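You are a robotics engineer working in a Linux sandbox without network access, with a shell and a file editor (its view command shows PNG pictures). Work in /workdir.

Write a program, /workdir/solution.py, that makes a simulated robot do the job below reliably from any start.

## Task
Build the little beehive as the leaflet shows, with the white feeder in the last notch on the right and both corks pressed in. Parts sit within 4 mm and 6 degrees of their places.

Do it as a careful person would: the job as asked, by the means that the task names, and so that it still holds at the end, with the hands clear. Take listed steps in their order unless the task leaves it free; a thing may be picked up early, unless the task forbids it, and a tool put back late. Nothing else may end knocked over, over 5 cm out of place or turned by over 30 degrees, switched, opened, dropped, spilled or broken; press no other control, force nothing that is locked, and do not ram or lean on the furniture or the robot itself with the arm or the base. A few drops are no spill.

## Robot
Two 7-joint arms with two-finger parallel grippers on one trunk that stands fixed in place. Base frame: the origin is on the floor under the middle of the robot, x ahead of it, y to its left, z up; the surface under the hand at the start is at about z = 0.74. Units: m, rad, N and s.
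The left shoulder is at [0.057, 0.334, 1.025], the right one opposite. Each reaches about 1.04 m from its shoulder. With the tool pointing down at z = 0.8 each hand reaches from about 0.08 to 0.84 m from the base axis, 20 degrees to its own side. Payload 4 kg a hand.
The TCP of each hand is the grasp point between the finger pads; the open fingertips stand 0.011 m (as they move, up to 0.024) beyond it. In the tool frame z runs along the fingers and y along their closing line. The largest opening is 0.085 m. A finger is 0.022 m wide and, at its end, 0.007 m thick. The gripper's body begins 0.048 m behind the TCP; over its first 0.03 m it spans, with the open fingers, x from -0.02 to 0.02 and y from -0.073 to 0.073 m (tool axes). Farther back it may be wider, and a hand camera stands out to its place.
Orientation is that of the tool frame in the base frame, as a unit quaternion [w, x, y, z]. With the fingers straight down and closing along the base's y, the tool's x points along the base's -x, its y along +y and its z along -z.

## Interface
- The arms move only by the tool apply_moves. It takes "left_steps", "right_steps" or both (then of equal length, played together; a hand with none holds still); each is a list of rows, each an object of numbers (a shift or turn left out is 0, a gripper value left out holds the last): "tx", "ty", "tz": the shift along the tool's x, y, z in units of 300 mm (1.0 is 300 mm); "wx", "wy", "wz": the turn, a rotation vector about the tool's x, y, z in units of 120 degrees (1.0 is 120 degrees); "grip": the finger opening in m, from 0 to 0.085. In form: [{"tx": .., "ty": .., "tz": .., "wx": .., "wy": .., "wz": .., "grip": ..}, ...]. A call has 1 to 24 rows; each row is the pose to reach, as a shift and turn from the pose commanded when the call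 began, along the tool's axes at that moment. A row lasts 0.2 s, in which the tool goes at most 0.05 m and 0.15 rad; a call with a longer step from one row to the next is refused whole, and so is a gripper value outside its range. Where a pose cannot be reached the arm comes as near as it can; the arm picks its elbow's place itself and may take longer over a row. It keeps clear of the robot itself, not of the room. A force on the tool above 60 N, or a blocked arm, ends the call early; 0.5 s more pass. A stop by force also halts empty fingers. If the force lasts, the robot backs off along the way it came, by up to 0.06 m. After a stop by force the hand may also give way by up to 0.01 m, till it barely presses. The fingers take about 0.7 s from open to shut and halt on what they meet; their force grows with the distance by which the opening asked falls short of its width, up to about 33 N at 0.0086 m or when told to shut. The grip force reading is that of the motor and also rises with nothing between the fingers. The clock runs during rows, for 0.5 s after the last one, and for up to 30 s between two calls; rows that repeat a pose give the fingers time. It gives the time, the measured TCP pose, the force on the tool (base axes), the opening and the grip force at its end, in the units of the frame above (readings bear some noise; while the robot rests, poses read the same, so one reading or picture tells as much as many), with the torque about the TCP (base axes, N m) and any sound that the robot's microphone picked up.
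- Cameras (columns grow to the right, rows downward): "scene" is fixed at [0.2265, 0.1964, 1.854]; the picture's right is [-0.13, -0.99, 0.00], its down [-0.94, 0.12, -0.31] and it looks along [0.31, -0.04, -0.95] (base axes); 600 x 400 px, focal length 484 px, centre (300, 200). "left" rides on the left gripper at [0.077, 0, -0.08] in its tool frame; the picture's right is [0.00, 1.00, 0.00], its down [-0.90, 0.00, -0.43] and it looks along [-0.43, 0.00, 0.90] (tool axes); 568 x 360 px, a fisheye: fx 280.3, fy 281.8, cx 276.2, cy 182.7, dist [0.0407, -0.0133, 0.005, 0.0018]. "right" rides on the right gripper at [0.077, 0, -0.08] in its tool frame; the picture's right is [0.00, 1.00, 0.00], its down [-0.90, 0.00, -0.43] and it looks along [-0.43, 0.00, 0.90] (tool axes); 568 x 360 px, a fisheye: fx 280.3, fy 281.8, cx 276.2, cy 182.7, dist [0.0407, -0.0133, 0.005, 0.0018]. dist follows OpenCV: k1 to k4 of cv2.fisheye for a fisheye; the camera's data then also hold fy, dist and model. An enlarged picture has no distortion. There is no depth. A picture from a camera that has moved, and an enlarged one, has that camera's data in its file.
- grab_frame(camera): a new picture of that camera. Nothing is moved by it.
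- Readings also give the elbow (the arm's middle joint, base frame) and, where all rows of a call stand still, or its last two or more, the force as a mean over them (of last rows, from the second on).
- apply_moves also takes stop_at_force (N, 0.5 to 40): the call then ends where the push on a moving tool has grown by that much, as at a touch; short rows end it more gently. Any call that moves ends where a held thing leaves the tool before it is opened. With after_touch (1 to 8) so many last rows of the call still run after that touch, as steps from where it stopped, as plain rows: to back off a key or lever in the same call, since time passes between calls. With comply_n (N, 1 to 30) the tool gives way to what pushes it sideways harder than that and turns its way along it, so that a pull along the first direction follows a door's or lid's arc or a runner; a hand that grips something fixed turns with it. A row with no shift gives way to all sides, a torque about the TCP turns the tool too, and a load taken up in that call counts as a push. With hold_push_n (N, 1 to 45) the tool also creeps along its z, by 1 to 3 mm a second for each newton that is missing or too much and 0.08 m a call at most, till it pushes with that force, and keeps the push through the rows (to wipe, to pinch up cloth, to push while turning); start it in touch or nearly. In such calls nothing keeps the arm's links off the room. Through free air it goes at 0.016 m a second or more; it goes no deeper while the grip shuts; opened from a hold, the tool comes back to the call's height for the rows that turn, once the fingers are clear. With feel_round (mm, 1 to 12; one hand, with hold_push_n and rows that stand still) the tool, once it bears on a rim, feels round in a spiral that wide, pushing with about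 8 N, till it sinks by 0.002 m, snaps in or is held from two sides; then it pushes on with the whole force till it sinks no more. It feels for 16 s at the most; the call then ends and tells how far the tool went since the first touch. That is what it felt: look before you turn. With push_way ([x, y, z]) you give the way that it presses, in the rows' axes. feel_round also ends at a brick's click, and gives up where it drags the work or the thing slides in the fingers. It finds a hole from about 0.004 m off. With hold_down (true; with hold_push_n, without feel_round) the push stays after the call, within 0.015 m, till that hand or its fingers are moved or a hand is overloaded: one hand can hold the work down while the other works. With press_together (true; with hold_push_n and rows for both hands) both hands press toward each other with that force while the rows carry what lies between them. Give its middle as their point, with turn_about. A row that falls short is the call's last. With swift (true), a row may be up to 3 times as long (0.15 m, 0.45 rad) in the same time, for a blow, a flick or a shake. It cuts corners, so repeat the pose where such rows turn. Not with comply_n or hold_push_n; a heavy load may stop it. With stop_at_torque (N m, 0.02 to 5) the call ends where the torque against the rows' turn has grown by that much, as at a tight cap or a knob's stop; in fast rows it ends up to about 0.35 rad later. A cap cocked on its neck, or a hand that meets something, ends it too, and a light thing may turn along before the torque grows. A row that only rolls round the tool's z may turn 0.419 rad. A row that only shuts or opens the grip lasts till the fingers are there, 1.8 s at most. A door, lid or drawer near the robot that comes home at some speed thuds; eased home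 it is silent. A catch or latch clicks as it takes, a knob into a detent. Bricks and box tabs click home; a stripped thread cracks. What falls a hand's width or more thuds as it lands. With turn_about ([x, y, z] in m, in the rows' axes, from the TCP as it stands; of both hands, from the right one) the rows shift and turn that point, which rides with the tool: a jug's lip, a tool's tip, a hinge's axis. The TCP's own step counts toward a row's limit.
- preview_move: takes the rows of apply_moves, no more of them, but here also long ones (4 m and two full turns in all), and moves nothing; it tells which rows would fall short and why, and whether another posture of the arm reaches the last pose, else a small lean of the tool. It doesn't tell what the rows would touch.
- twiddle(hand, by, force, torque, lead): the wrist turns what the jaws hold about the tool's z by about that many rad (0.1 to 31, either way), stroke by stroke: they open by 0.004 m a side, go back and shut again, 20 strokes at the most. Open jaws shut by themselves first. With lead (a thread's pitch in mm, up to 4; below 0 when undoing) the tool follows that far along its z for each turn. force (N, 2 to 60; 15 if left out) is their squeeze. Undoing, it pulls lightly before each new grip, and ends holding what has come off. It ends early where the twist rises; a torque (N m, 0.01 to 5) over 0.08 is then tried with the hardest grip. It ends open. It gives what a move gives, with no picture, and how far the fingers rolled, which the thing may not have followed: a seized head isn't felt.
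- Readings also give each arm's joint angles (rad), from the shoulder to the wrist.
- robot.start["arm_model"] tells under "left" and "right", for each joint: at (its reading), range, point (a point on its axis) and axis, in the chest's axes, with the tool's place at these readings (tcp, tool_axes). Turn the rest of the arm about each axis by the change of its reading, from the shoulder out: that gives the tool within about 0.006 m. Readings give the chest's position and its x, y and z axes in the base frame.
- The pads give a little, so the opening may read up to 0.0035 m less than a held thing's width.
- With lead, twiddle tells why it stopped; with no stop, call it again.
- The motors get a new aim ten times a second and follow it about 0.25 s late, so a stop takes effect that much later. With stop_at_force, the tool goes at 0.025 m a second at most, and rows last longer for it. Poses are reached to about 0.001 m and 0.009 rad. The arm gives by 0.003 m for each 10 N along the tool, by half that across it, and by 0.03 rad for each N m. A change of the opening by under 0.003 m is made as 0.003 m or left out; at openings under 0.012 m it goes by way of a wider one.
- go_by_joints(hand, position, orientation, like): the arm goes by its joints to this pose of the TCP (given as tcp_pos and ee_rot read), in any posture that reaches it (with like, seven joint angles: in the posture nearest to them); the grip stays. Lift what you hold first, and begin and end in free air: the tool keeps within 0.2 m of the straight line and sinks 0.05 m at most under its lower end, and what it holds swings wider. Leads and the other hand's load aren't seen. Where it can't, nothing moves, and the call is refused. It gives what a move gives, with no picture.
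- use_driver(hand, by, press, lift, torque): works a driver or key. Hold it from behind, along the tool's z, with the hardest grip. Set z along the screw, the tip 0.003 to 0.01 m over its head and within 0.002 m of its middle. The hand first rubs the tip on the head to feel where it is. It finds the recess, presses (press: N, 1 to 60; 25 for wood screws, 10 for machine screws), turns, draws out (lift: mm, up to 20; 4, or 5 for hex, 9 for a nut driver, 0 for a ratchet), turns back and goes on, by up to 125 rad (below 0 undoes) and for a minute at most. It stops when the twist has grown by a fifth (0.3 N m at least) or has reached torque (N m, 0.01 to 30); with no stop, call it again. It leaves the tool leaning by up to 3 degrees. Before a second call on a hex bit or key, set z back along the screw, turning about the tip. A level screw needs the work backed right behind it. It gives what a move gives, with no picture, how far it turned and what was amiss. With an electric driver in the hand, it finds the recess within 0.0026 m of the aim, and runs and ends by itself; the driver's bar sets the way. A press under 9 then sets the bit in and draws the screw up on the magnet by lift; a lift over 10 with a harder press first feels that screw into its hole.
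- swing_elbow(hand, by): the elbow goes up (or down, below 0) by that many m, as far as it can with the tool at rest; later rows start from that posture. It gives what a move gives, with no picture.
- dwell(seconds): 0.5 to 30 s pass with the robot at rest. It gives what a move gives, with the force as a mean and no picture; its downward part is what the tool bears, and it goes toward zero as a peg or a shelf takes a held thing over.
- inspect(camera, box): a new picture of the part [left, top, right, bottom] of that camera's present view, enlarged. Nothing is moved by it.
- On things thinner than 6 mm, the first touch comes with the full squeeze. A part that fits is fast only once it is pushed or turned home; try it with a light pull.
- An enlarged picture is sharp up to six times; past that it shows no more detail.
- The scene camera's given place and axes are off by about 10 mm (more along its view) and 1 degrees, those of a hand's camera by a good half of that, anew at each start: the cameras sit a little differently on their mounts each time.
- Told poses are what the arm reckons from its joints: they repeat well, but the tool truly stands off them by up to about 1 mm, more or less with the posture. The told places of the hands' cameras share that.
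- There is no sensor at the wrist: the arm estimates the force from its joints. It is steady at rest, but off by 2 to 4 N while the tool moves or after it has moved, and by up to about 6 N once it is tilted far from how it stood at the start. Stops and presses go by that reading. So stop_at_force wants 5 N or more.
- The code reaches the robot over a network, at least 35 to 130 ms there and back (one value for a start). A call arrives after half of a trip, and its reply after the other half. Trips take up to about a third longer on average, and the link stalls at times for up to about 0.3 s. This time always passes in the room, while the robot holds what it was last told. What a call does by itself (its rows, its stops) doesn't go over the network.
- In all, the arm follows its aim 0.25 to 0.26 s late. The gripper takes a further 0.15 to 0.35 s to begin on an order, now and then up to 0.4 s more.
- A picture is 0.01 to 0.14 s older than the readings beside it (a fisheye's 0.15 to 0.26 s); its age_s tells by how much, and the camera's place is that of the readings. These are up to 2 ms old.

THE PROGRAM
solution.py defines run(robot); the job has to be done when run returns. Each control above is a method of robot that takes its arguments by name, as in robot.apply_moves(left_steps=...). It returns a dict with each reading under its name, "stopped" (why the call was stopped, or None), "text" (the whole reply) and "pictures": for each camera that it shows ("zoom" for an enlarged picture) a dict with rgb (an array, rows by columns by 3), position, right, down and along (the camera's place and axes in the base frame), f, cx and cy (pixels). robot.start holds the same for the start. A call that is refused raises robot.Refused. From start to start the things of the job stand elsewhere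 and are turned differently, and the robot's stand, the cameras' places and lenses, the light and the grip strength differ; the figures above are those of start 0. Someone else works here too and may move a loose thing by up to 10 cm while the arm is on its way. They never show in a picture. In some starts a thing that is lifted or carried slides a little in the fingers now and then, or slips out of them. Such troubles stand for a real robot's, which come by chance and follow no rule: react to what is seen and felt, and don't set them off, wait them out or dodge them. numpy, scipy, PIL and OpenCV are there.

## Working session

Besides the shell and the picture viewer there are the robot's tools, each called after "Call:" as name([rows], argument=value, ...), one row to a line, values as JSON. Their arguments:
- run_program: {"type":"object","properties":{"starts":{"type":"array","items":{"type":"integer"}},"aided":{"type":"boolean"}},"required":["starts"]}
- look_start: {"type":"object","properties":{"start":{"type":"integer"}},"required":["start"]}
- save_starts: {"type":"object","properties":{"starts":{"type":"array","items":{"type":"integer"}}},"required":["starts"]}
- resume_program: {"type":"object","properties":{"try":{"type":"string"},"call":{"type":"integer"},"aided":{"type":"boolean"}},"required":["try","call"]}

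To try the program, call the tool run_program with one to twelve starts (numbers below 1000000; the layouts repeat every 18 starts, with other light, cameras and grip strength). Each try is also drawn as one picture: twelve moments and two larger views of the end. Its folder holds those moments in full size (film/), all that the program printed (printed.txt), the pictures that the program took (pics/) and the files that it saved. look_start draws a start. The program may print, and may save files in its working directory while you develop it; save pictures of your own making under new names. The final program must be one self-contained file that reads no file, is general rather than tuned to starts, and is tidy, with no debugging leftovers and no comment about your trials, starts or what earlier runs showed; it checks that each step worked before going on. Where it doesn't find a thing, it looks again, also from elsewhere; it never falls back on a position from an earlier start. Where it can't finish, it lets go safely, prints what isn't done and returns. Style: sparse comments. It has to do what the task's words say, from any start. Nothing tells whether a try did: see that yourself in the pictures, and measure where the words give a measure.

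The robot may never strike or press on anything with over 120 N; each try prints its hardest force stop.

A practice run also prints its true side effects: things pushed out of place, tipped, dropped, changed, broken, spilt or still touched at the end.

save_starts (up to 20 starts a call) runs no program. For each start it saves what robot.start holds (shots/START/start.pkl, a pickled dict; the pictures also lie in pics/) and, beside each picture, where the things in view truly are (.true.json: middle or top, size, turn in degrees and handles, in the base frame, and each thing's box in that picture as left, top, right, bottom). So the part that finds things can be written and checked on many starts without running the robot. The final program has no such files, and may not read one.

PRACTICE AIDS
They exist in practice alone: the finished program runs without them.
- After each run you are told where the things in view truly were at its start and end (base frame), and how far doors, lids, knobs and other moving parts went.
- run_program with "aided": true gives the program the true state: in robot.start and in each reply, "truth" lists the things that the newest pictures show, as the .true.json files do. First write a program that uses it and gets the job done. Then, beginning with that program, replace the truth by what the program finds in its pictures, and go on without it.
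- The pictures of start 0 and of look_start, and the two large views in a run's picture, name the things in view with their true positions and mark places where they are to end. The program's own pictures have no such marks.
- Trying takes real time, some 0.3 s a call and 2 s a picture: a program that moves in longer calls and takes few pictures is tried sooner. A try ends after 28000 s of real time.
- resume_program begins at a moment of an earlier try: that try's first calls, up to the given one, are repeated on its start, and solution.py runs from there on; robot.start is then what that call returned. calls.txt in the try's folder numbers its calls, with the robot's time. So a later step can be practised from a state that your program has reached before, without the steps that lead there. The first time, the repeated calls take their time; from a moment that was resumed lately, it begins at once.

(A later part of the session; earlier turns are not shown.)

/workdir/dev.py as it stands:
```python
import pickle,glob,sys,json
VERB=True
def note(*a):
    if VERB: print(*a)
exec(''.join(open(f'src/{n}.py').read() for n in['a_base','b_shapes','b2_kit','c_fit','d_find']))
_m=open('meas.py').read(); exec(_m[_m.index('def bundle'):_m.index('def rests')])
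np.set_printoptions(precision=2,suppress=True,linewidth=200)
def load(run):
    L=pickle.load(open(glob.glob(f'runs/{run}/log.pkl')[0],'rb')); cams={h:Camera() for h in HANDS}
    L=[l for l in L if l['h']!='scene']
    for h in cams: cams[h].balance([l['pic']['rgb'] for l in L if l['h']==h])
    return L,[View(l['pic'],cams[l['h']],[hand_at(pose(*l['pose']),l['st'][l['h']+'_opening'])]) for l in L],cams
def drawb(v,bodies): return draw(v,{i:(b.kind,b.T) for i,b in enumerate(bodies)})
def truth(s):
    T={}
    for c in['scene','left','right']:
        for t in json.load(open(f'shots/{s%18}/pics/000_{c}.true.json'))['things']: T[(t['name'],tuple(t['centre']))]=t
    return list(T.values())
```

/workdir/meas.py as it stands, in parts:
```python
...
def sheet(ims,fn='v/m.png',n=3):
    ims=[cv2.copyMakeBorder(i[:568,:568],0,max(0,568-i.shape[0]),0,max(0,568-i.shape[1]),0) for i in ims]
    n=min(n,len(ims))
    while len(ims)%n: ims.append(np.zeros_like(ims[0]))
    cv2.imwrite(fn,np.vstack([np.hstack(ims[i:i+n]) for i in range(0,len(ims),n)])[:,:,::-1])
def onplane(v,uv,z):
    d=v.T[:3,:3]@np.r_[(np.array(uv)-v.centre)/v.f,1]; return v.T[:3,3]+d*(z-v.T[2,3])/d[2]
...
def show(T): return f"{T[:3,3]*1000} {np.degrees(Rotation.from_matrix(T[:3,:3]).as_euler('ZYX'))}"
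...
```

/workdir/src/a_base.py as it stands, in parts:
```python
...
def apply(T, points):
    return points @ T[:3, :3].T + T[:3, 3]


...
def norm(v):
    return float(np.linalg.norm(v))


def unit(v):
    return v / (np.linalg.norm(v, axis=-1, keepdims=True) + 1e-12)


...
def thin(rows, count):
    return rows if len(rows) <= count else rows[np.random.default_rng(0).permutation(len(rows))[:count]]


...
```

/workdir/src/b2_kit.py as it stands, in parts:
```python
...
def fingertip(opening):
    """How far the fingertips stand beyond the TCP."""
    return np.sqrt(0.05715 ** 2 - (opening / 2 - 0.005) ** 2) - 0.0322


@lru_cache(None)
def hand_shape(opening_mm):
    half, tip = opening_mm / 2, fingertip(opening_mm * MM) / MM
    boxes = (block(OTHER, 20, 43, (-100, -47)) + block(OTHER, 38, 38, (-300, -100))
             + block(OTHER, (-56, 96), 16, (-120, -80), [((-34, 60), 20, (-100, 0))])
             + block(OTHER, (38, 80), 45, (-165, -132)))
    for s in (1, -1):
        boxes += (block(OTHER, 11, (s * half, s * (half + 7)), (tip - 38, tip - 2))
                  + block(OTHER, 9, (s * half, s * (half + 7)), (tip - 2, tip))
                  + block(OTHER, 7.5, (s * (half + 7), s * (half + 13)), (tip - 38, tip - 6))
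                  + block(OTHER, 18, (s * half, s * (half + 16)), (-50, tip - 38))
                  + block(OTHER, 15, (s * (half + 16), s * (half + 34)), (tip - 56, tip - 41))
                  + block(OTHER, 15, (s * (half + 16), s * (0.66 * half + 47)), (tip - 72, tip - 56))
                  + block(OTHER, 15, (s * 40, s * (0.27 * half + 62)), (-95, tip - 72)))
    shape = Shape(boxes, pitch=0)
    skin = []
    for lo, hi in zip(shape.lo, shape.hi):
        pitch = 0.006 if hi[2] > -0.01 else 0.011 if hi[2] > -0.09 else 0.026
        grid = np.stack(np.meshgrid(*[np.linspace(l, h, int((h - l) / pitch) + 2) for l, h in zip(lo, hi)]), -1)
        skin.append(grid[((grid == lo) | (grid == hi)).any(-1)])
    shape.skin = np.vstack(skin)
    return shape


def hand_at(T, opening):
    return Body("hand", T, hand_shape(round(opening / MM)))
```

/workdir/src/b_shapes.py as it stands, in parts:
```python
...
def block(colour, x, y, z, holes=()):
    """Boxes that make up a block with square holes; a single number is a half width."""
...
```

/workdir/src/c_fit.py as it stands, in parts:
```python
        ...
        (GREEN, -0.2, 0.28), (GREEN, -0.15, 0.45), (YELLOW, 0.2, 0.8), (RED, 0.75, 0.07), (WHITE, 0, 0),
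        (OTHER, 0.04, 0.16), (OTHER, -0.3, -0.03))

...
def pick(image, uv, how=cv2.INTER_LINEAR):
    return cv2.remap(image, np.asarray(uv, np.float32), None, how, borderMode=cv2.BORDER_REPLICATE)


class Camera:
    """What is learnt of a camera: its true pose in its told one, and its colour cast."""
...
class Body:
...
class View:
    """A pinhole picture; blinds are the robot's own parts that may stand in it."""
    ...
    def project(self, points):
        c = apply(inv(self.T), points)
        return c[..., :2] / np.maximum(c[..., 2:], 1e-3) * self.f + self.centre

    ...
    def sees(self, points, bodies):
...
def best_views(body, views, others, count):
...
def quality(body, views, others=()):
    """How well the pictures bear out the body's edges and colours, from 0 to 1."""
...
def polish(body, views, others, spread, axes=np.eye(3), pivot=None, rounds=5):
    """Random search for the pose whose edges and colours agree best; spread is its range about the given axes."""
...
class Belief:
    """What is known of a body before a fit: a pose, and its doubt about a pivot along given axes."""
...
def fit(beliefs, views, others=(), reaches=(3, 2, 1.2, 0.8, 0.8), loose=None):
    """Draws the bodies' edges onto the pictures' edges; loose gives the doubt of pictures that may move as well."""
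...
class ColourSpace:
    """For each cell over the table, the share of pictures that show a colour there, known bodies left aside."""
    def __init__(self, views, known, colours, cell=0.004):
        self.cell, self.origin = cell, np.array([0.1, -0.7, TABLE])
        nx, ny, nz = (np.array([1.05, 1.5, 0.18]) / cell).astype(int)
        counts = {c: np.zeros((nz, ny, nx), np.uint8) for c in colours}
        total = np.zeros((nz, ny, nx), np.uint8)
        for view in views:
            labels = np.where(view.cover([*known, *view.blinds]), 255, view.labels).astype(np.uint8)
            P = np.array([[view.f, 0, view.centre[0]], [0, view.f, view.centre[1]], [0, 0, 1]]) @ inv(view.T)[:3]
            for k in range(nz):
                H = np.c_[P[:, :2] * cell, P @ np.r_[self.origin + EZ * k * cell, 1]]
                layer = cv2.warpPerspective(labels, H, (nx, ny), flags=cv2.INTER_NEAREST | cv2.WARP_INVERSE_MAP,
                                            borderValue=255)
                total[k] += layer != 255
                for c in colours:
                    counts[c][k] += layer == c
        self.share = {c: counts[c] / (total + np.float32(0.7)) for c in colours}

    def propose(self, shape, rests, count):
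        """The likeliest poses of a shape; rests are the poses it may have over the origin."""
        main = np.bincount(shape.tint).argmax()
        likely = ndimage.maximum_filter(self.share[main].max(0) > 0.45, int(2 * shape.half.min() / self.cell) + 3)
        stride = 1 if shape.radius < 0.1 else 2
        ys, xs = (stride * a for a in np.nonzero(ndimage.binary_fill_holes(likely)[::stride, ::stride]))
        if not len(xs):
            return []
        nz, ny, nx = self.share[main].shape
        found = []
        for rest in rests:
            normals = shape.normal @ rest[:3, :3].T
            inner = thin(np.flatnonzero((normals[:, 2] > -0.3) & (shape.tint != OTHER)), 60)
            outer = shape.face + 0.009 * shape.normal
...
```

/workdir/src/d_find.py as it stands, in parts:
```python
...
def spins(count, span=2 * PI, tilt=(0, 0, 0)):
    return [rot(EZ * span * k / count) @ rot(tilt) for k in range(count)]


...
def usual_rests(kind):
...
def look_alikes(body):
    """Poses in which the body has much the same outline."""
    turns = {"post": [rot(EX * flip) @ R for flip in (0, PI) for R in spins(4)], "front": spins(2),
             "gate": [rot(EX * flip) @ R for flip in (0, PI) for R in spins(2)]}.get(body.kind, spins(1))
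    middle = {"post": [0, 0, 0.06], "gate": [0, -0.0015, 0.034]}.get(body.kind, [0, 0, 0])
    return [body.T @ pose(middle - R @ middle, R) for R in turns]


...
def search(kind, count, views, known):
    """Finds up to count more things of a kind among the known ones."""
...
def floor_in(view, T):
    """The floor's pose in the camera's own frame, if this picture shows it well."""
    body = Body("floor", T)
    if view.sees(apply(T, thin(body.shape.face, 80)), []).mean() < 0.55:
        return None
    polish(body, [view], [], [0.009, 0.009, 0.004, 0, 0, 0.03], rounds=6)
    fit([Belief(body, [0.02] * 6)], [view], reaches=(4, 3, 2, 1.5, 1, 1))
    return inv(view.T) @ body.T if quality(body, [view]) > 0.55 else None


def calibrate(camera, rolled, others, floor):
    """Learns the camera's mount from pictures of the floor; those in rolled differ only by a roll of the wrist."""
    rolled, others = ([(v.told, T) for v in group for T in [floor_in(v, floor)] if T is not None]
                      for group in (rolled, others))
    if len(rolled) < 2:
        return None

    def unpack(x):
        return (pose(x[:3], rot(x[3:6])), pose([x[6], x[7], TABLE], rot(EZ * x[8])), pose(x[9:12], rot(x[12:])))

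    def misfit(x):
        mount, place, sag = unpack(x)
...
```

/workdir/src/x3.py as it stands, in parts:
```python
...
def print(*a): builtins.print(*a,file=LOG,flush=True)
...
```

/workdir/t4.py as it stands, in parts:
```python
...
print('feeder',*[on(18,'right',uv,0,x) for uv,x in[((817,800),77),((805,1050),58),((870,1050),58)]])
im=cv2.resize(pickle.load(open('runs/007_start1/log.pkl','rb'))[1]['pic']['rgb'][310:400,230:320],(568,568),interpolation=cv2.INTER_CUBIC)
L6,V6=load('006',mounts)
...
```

View /workdir/v/m.png

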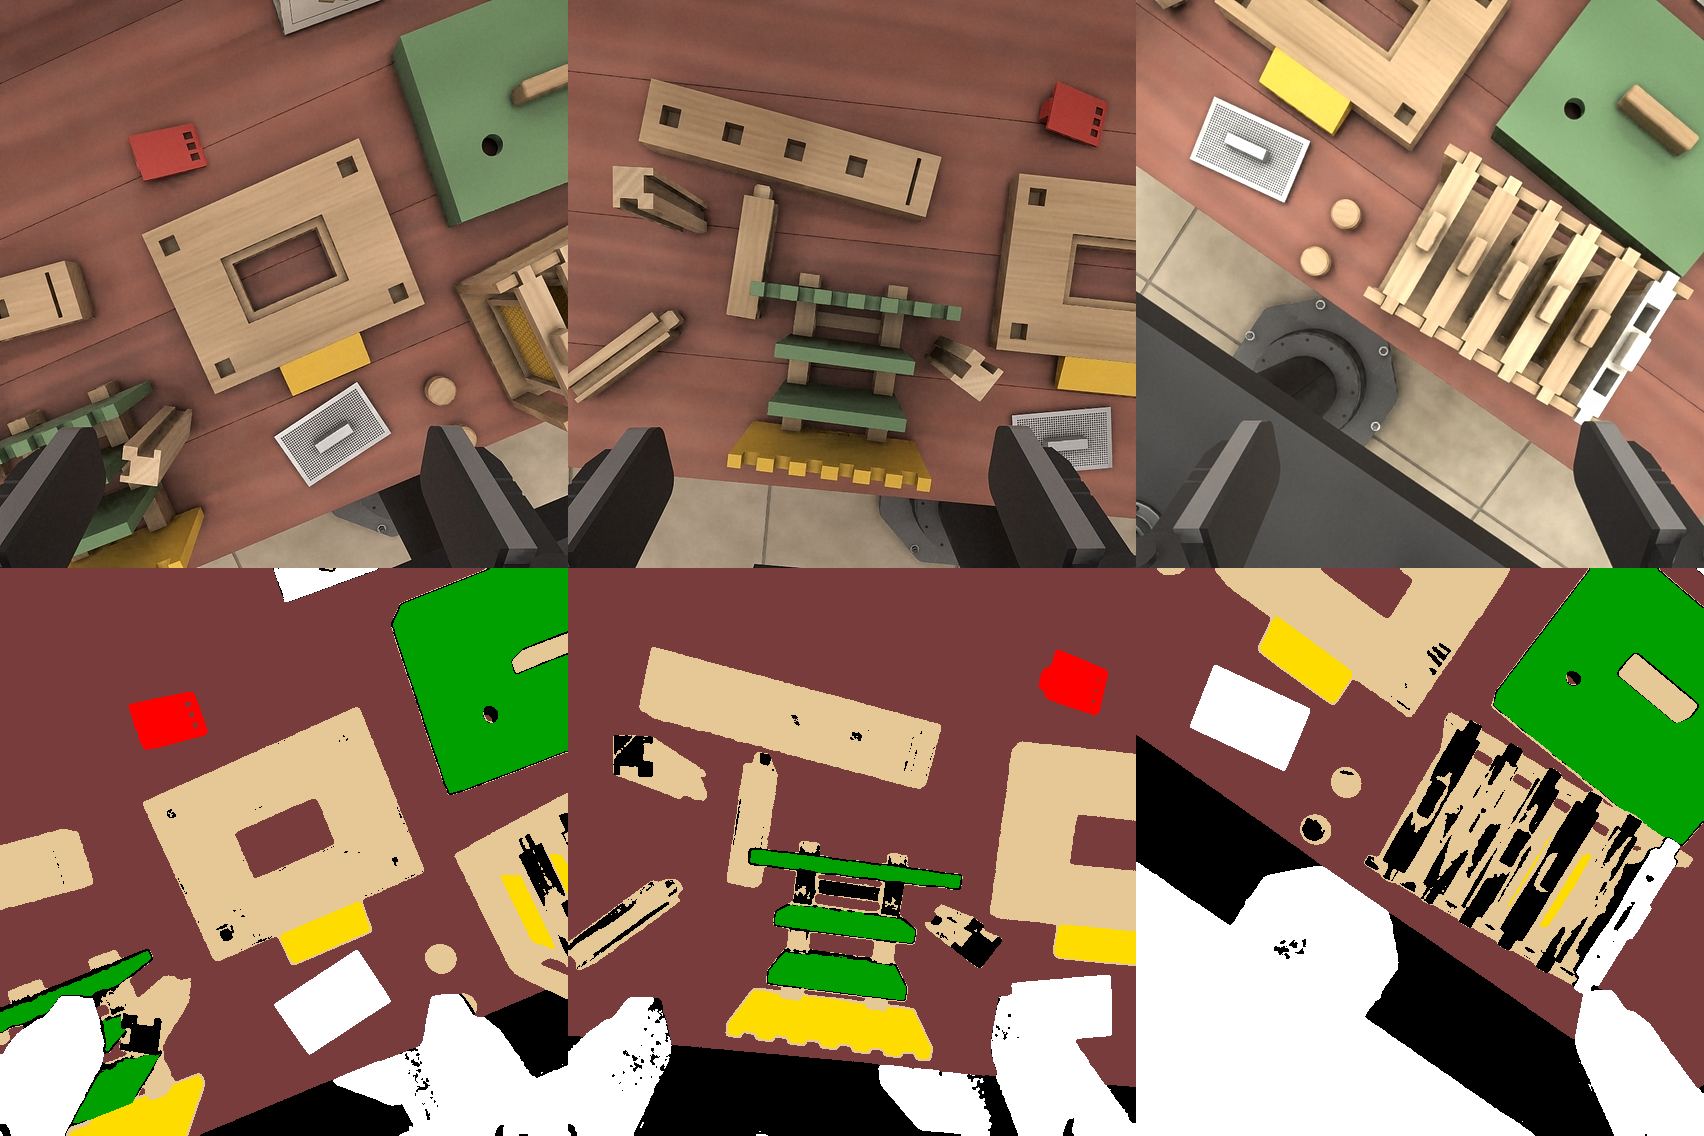

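```bash
cd /workdir; python3 - <<'E'
import re
p='src/c_fit.py'; s=open(p).read()
s=s.replace("(OTHER, 0.04, 0.16), (OTHER, -0.3, -0.03))","(WOOD, 0.07, 0.2), (OTHER, -0.3, -0.03))")
s=s.replace("""        counts = {c: np.zeros((nz, ny, nx), np.uint8) for c in colours}
        total = np.zeros((nz, ny, nx), np.uint8)
""","""        counts = {c: np.zeros((nz, ny, nx), np.uint8) for c in colours}
        total, top = np.zeros((nz, ny, nx), np.uint8), np.zeros((ny, nx), np.uint8)
""")
s=s.replace("""                total[k] += layer != 255
""","""                total[k] += layer != 255
                if k == 0:
                    top |= cv2.erode((layer == TOP).astype(np.uint8), np.ones((3, 3), np.uint8))
""")
s=s.replace("""        self.share = {c: counts[c] / (total + np.float32(0.7)) for c in colours}
""","""        self.share = {c: counts[c] / (total + np.float32(0.7)) for c in colours}
        patches, n = ndimage.label(top)
        top[np.bincount(patches.ravel())[patches] < 100] = 0
        if top.any():
            cv2.fillConvexPoly(top, cv2.convexHull(cv2.findNonZero(top)), 1)
        self.on_table = cv2.dilate(top, np.ones((5, 5), np.uint8)) > 0
""")
s=s.replace("""        stride = 1 if shape.radius < 0.1 else 2
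        ys, xs = (stride * a for a in np.nonzero(ndimage.binary_fill_holes(likely)[::stride, ::stride]))""","""        likely = ndimage.binary_fill_holes(likely) & self.on_table
        stride = 1 if shape.radius < 0.1 else 2
        ys, xs = (stride * a for a in np.nonzero(likely[::stride, ::stride]))""")
open(p,'w').write(s)
p='src/d_find.py'; s=open(p).read()
s=s.replace('''"front": spins(2),
             "gate"''','''"front": spins(2),
             "floor": spins(2), "strip": spins(2), "gate"''')
s=s.replace('''    fit([Belief(body, [0.02] * 6)], [view], reaches=(4, 3, 2, 1.5, 1, 1))
    return inv(view.T) @ body.T if quality(body, [view]) > 0.55 else None
''','''    fit([Belief(body, [0.02] * 6)], [view], reaches=(4, 3, 2, 1.5, 1, 1))
    return inv(view.T) @ body.T if quality(body, [view]) > 0.55 else None


def find_floor(views):
    """A rough pose of the floor, from pictures whose cameras are not yet calibrated."""
    for T in ColourSpace(views, [], {WOOD, YELLOW}).propose(SHAPES["floor"], usual_rests("floor"), 3):
        for view in best_views(Body("floor", T), views, [], 3):
            seen = floor_in(view, T)
            if seen is not None:
                board = SHAPES["floor"].face[SHAPES["floor"].tint == YELLOW]
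                return max(look_alikes(Body("floor", view.T @ seen)), key=lambda P: sum(
                    (pick(v.labels, v.project(apply(P, board))[None], cv2.INTER_NEAREST) == YELLOW).sum() for v in views))
    return None
''')
open(p,'w').write(s)
E
cat > t5.py <<'E'
exec(open('dev.py').read())
out={}
for s in[1,4,6,12,14,17]:
    L,V,cams=load(f'007_start{s}'); t=time.time()
    P=find_floor(V[:7])
    print(s,show(P),round(time.time()-t,1))
    F=calibrate(cams['left'],V[7:11],V[:7],P); F2=calibrate(cams['right'],V[15:19],V[11:15],P)
    tr=[t for t in truth(s) if t['name']=='hive floor'][0]
    print('   ',(Body('floor',F).middle-tr['centre'])*1000,(Body('floor',F2).middle-tr['centre'])*1000,round(time.time()-t,1))
    out[s]={h:c.mount for h,c in cams.items()}
pickle.dump(out,open('mounts.pkl','wb'))
E
python3 t5.py
```

```text
Traceback (most recent call last):
  File "/workdir/t5.py", line 6, in <module>
    print(s,show(P),round(time.time()-t,1))
            ~~~~^^^
  File "<string>", line 72, in show
TypeError: 'NoneType' object is not subscriptable
```

```bash
cd /workdir; cat > t6.py <<'E'
exec(open('dev.py').read())
L,V,cams=load('007_start1'); views=V[:7]; ims=[]
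for T in ColourSpace(views, [], {WOOD, YELLOW}).propose(SHAPES["floor"], usual_rests("floor"), 3):
    print(show(T))
    for view in best_views(Body("floor", T), views, [], 3):
        body=Body('floor',T); print(views.index(view),view.sees(apply(T, thin(body.shape.face, 80)), []).mean())
        if len(ims)<3: ims.append(drawb(view,[body]))
        polish(body, [view], [], [0.009, 0.009, 0.004, 0, 0, 0.03], rounds=6)
        if len(ims)<3: ims.append(drawb(view,[body]))
        fit([Belief(body, [0.02] * 6)], [view], reaches=(4, 3, 2, 1.5, 1, 1))
        if len(ims)<3: ims.append(drawb(view,[body]))
        print(quality(body,[view]))
sheet(ims)
E
python3 t6.py
```

```text
[578.01 107.37 740.  ] [92.  0.  0.]
[565.99 108.63 740.  ] [-88.   0.   0.]
[578.01  83.37 740.  ] [92.  0.  0.]Traceback (most recent call last):
  File "/workdir/t6.py", line 13, in <module>
    sheet(ims)
    ~~~~~^^^^^
  File "<string>", line 63, in sheet
ZeroDivisionError: integer modulo by zero
```

View /workdir/v/m.png

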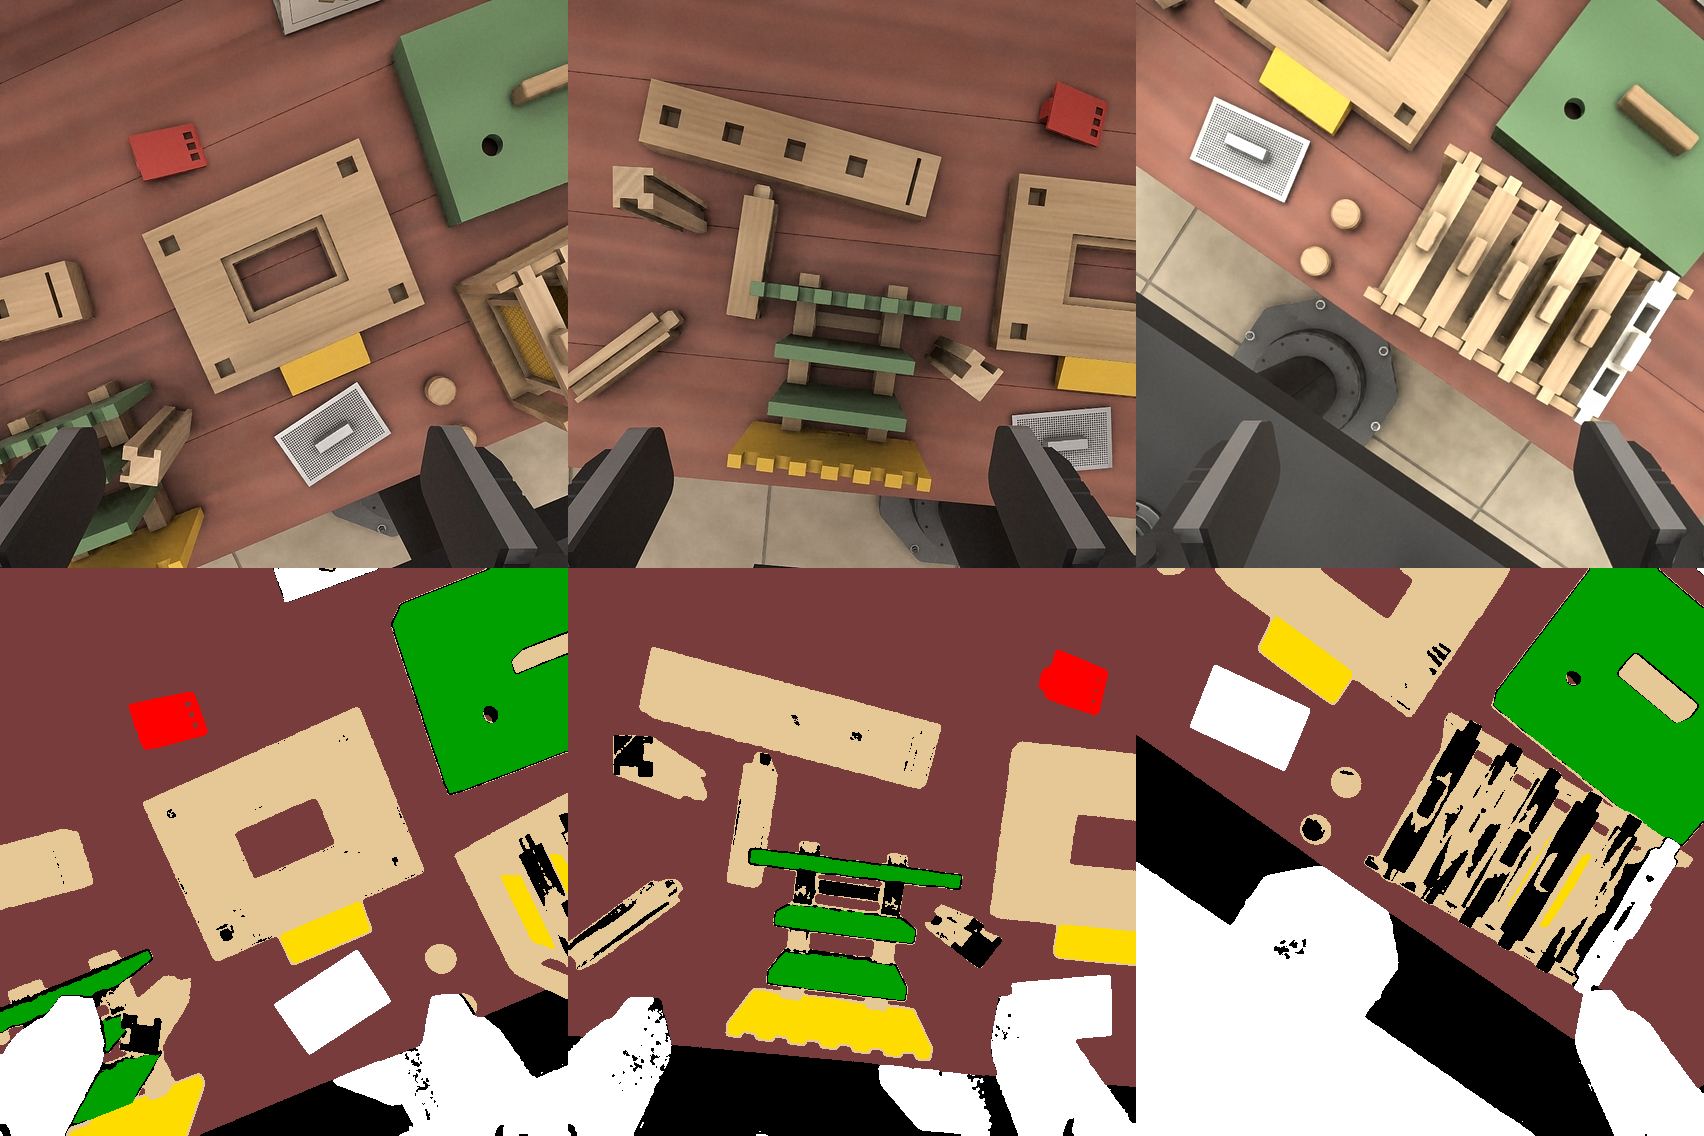

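```bash
cd /workdir; python3 - <<'E'
p='src/b2_kit.py'; s=open(p).read()
s=s.replace('''def hand_shape(opening_mm):
    half, tip = opening_mm / 2, fingertip(opening_mm * MM) / MM
    boxes = (block(OTHER, 20, 43, (-100, -47)) + block(OTHER, 38, 38, (-300, -100))
             + block(OTHER, (-56, 96), 16, (-120, -80), [((-34, 60), 20, (-100, 0))])
             + block(OTHER, (38, 80), 45, (-165, -132)))
''','''def hand_shape(opening_mm, camera):
    half, tip = opening_mm / 2, fingertip(opening_mm * MM) / MM
    boxes = block(OTHER, 20, 43, (-100, -47)) + block(OTHER, 38, 38, (-300, -100))
    if camera:
        boxes += (block(OTHER, (-56, 96), 16, (-120, -80), [((-34, 60), 20, (-100, 0))])
                  + block(OTHER, (38, 80), 45, (-165, -132)))
''')
s=s.replace('''def hand_at(T, opening):
    return Body("hand", T, hand_shape(round(opening / MM)))''','''def hand_at(T, opening, camera=True):
    return Body("hand", T, hand_shape(round(opening / MM), camera))''')
open(p,'w').write(s)
p='dev.py'; s=open(p).read()
s=s.replace("_opening'])])","_opening'],False)])")
open(p,'w').write(s)
E
python3 t5.py
```

```text
1 [574.05 108.56 744.63] [-89.91   0.42   0.18] 1.1
calibrated 4 3 [    4.9    -0.3     4.1     1.6     8.6     1.1   570.9   100.1 -1570.2    -0.1     0.1     0.4    -1.2     0.7    -0.2] 1.02
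calibrated 4 1 [   -2.      0.9    -5.     10.3    -0.8    -4.    569.5   100.4 -1568.2    -0.      0.2     0.2    -1.5    -0.4    -0.1] 0.74
    [0.89 0.13 0.  ] [-0.5   0.33  0.  ] 2.6
4 [691.04  14.13 748.49] [-85.1   -0.85   0.64] 0.9
calibrated 4 2 [   -0.     -3.3     4.5   -16.1    -9.9     1.5   688.2    19.8 -1488.2    -0.1    -0.2    -0.1     1.8     0.1    -0. ] 1.15
calibrated 2 1 [    1.8     2.1     7.3     2.1   -10.2    -5.6   686.9    20.2 -1486.3     0.1     0.1     0.      1.2    -0.     -0.1] 0.29
    [1.28 0.31 0.  ] [0.  0.7 0. ] 1.9
6 [509.05  15.74 730.6 ] [-91.07   0.53  -0.29] 0.8
calibrated 4 2 [    0.5     0.     -9.2     7.9     4.9     1.4   511.8    10.9 -1591.     -0.1    -0.3     0.3    -0.3     1.9     0.1] 0.71
calibrated 4 2 [    4.2     4.6     6.7     3.9     2.8    -0.4   511.3     9.7 -1588.5    -0.1     0.1     0.      0.2     1.7    -0. ] 0.78
    [0.76 1.31 0.  ] [0.27 0.02 0.  ] 2.2
12 [534.07 -82.88 731.74] [-95.23  -0.31   0.14] 0.9
calibrated 4 1 [   -1.8     4.2    -9.1    -2.1    -5.3     9.    529.5   -77.2 -1672.2    -0.1    -0.1    -0.2    -3.7    -0.3    -0.3] 0.79
calibrated 4 2 [   -4.6    -1.8    -7.9     2.9     0.1    -4.2   530.1   -77.2 -1670.7    -0.      0.1     0.1    -2.2    -0.4     0.4] 0.59
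    [-1.43 -0.35  0.  ] [-0.77 -0.37  0.  ] 2.1
14 [541.98 131.52 732.23] [15.97  0.22  0.3 ] 1.0
calibrated 4 4 [  3.7   2.4  -7.6   5.4   1.5  -3.7 541.6 127.1 282.1   0.9   0.2   0.5  -0.5  -1.8  -0.7] 1.13
calibrated 4 2 [  2.6   0.5  -0.5   4.8  -9.2  -0.  542.3 128.  280.8  -0.2  -0.2   0.3   0.7  -0.3   0.5] 0.93
    [-0.43 -1.15  0.  ] [ 0.24 -0.28  0.  ] 2.5
17 [668.95 -65.54 737.18] [-88.79  -0.43   0.14] 0.9
calibrated 3 1 [    1.6     0.3    -4.2    -4.8    -5.6    -0.8   667.5   -63.4 -1550.4    -0.1     0.      0.     -1.9    -0.5    -0.5] 0.68
calibrated 4 1 [    0.8     2.6    -4.5    -6.6    -4.4    -8.1   669.    -63.4 -1554.9     0.      0.1    -0.1    -1.4     0.3    -0.4] 0.64
    [-1.46 -0.77  0.  ] [ 0.01 -0.67  0.  ] 2.0
```

```bash
cd /workdir; cat > t6.py <<'E'
exec(open('dev.py').read())
M=pickle.load(open('mounts.pkl','rb'))
names={'hive floor':'floor','floor screen':'screen','corner post':'post','hive side':'side','hive back':'back','hive front':'front','entrance gate':'gate','comb frame':'frame'}
for s in map(int,sys.argv[1:]):
    L,V,cams=load(f'007_start{s}')
    for h in cams: cams[h].mount=M[s][h]
    known=[]; t00=time.time()
    for kind,n in COUNTS.items():
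        t=time.time(); f=search(kind,n,V,known); known+=f
        print(f'  == {kind} {len(f)}/{n} {time.time()-t:.1f}s')
    for t in truth(s):
        k=names.get(t['name'])
        if k:
            e=[(b.middle-t['centre'])*1000 for b in known if b.kind==k]
            e=min(e,key=norm) if e else None
            if e is None or norm(e)>2.5: print('ERR',k,t['centre'],e)
    print(s,'total',time.time()-t00)
    pickle.dump([(b.kind,b.T) for b in known],open(f'v/known{s}.pkl','wb'))
sheet([drawb(V[i],known) for i in(3,4,6,11,13,14)])
E
python3 t6.py 1
```

```text
search floor [(np.float64(0.73), [0.552, 0.1, 0.753])]
  == floor 1/1 2.3s
search roof [(np.float64(0.67), [0.629, -0.204, 0.767])]
  == roof 1/1 0.8s
search leaflet [(np.float64(0.1), [0.883, -0.226, 0.858]), (np.float64(0.12), [0.836, -0.263, 0.856]), (np.float64(0.09), [0.767, -0.259, 0.858]), (np.float64(0.06), [0.313, 0.031, 0.857]), (np.float64(0.05), [0.301, 0.046, 0.86])]
  == leaflet 0/1 0.9s
search screen [(np.float64(0.7), [0.384, 0.123, 0.75])]
  == screen 1/1 0.8s
search front [(np.float64(0.74), [0.365, 0.377, 0.797])]
  == front 1/1 1.1s
search back [(np.float64(0.36), [0.518, 0.359, 0.794]), (np.float64(0.75), [0.518, 0.369, 0.797])]
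  == back 1/1 0.9s
search side [(np.float64(0.63), [0.418, 0.375, 0.797]), (np.float64(0.55), [0.468, 0.374, 0.797]), (np.float64(0.32), [0.464, 0.389, 0.797]), (np.float64(0.18), [0.78, -0.308, 0.8]), (np.float64(0.2), [0.785, -0.334, 0.795])]
  == side 2/2 1.1s
search feeder [(np.float64(0.58), [0.427, -0.29, 0.805]), (np.float64(0.24), [0.801, -0.408, 0.805]), (np.float64(0.22), [0.811, -0.309, 0.803]), (np.float64(0.26), [0.824, -0.093, 0.803]), (np.float64(0.35), [0.412, -0.292, 0.805])]
  == feeder 1/1 0.9s
search stand [(np.float64(0.6), [0.418, -0.191, 0.788]), (np.float64(0.18), [0.377, -0.182, 0.784]), (np.float64(0.15), [0.389, -0.246, 0.784]), (np.float64(0.3), [0.413, -0.133, 0.787]), (np.float64(0.33), [0.415, -0.159, 0.787])]
  == stand 1/1 1.4s
search frame [(np.float64(0.06), [0.945, 0.516, 0.805]), (np.float64(0.09), [0.972, 0.513, 0.805]), (np.float64(0.05), [0.972, 0.489, 0.805]), (np.float64(0.02), [0.935, 0.534, 0.805]), (np.float64(0.09), [0.95, 0.533, 0.805]), (np.float64(0.04), [0.929, 0.496, 0.803]), (np.float64(0.11), [0.481, 0.317, 0.804]), (np.float64(0.09), [0.355, -0.318, 0.805]), (np.float64(0.1), [0.492, 0.361, 0.802]), (np.float64(0.18), [0.441, -0.309, 0.804]), (np.float64(0.05), [0.937, 0.508, 0.803]), (np.float64(0.14), [0.417, -0.314, 0.803]), (np.float64(0.62), [0.423, -0.251, 0.804])]
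  == frame 1/5 1.6s
search strip [(np.float64(0.78), [0.658, 0.446, 0.756])]
  == strip 1/1 0.9s
search rack [(np.float64(0.62), [0.443, 0.374, 0.755]), (np.float64(0.06), [0.547, 0.51, 0.757]), (np.float64(0.09), [0.499, 0.442, 0.757]), (np.float64(0.07), [0.441, 0.409, 0.758]), (np.float64(0.02), [0.298, 0.731, 0.755])]
  == rack 1/1 1.4s
search post [(np.float64(0.8), [0.439, 0.601, 0.755]), (np.float64(0.79), [0.556, 0.477, 0.756]), (np.float64(0.79), [0.585, 0.543, 0.807]), (np.float64(0.67), [0.47, 0.27, 0.809])]
  == post 4/4 5.3s
search cork [(np.float64(0.72), [0.388, -0.001, 0.75]), (np.float64(0.66), [0.33, -0.002, 0.749])]
  == cork 2/2 0.6s
search gate [(np.float64(0.71), [0.726, 0.163, 0.745])]
  == gate 1/1 1.2s
ERR frame [0.41, -0.092, 0.804] [  13.47 -158.55    0.42]
ERR frame [0.414, -0.132, 0.804] [   9.47 -118.55    0.42]
ERR frame [0.417, -0.172, 0.804] [  6.47 -78.55   0.42]
ERR frame [0.42, -0.211, 0.804] [  3.47 -39.55   0.42]
1 total 21.114160537719727
```

View /workdir/v/m.png

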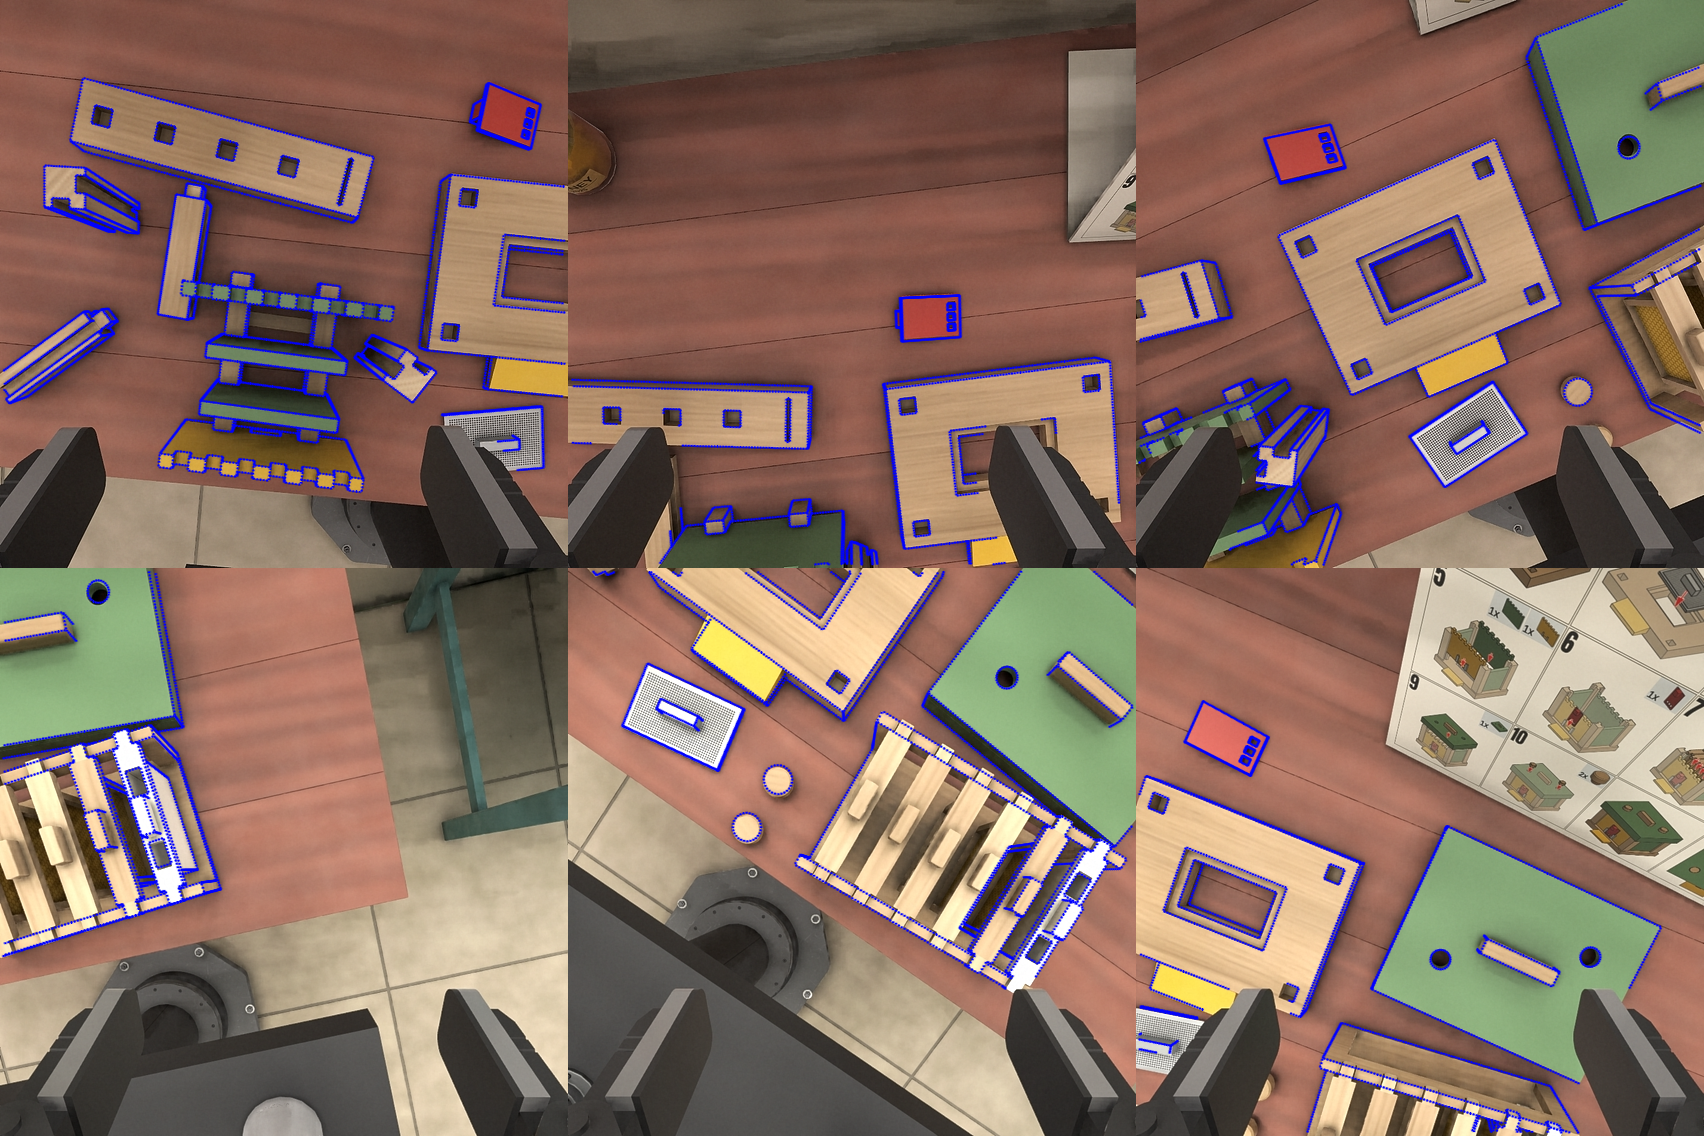

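```bash
cd /workdir; cat > t7.py <<'E'
exec(open('dev.py').read())
ims=[]
for s in(1,4,14):
    L=pickle.load(open(f'runs/007_start{s}/log.pkl','rb'))
    ims+=[L[-1]['pic']['rgb'][:,32:],L[12]['pic']['rgb'],L[4]['pic']['rgb']]
sheet(ims)
E
python3 t7.py
```

```text
(no output)
```

View /workdir/v/m.png

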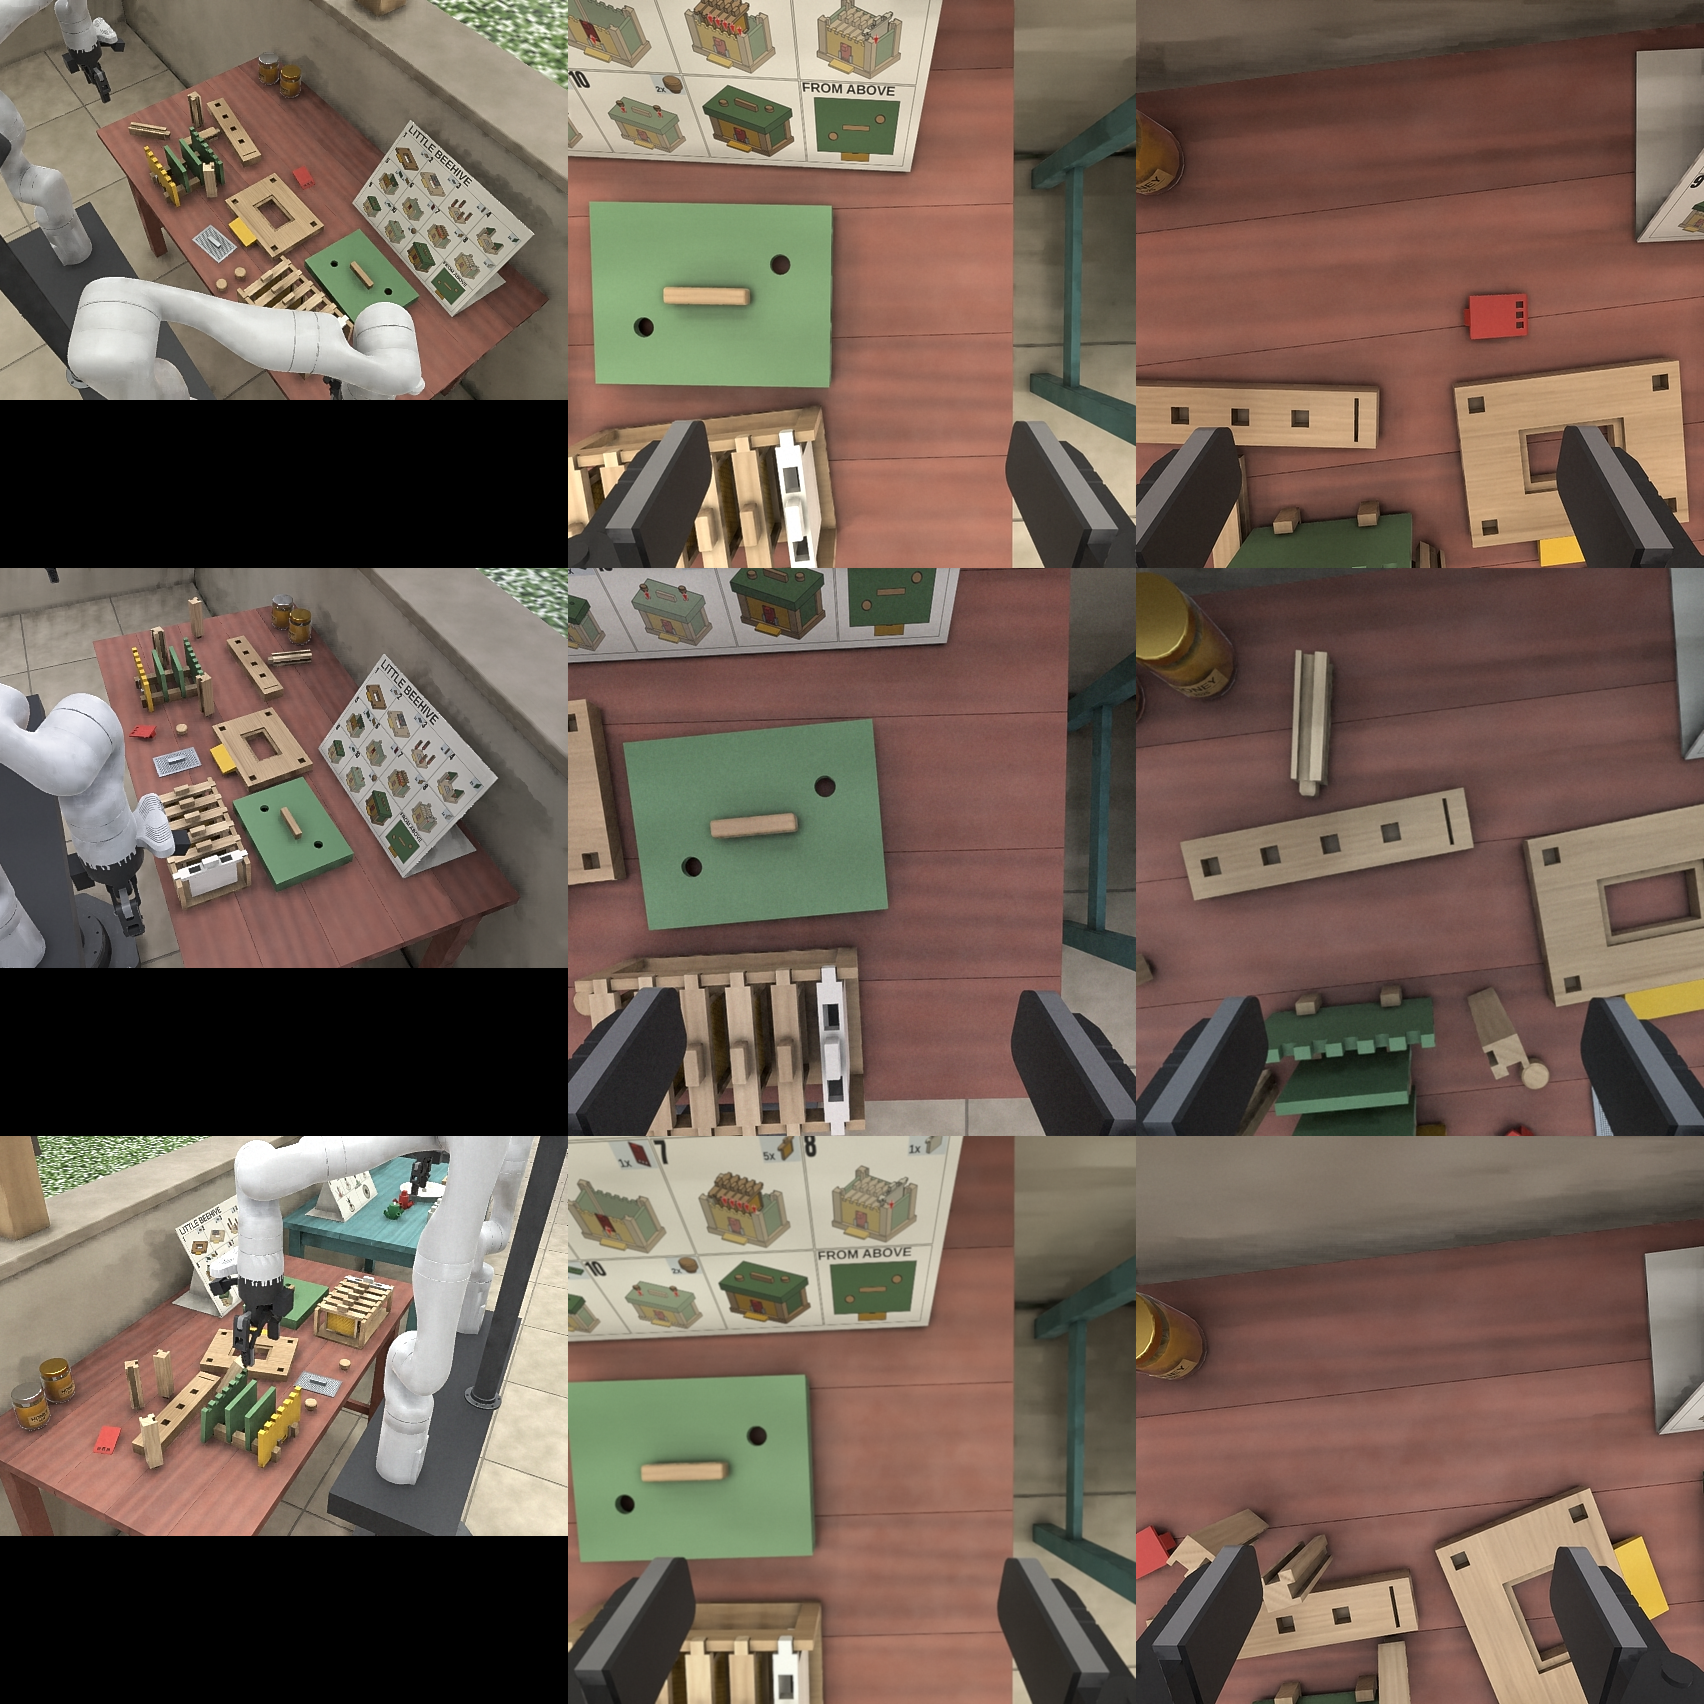

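```bash
cd /workdir; cat > t7.py <<'E'
exec(open('dev.py').read())
M=pickle.load(open('mounts.pkl','rb'))
np.set_printoptions(precision=3)
for s,a,b,c,top in((1,(910-568,171),(1638-1136,241),(1637-1136,51),[(411,121),(533,234),(352,205),(453,316)]),(4,(947-568,643-568),(1686-1136,758-568),None,[(384,654-568),(497,778-568),(318,748-568),(403,877-568)]),(14,(928-568,1326-1136),(1660-1136,1433-1136),(1645-1136,1253-1136),None)):
    L,V,cams=load(f'007_start{s}')
    for h in cams: cams[h].mount=M[s][h]
    A=onplane(V[12],a,.741);B=onplane(V[4],b,.741); print(s,A,B,norm(A-B),c and onplane(V[4],c,.741))
    if top:
        sc=View(pickle.load(open(f'runs/007_start{s}/log.pkl','rb'))[-1]['pic'],Camera())
        uv=np.array(top)+[32,0]
        x=unit(A-B); y=np.cross(EZ,x)
        def f(p):
            d=p[0]*(np.cos(p[1])*y+np.sin(p[1])*EZ)
            return (sc.project(np.array([B+d,A+d,B,A]))+p[2:]-uv).ravel()
        r=least_squares(f,[.3,1,0,0]); print(r.x,r.fun)
    if s==1:
        print('table',onplane(V[4],(0,76),.74),onplane(V[4],(560,27),.74),onplane(V[12],(445,10),.74),onplane(V[11],(408,897-568),.74))
        sheet([V[i].rgb for i in(0,1,2)])
E
python3 t7.py
```

```text
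1 [ 0.756 -0.413  0.741] [0.789 0.002 0.741] 0.41612102384164157 [ 0.981 -0.011  0.741]
[ 0.301  1.077 -3.318 -1.175] [-0.391 -0.999  0.963  1.693  0.827 -2.078 -1.398  1.384]
table [1.017 0.503 0.74 ] [ 0.998 -0.074  0.74 ] [ 0.917 -0.523  0.74 ] [ 0.3   -0.524  0.74 ]
4 [ 0.84  -0.45   0.741] [ 0.832 -0.034  0.741] 0.41622034600873736 None
[  0.3     1.052  -3.329 -10.506] [-0.043 -0.5    0.114  0.544  0.578 -0.47  -0.648  0.426]
14 [ 0.732 -0.434  0.741] [ 0.727 -0.017  0.741] 0.4169046963971013 [ 0.919 -0.013  0.741]
```

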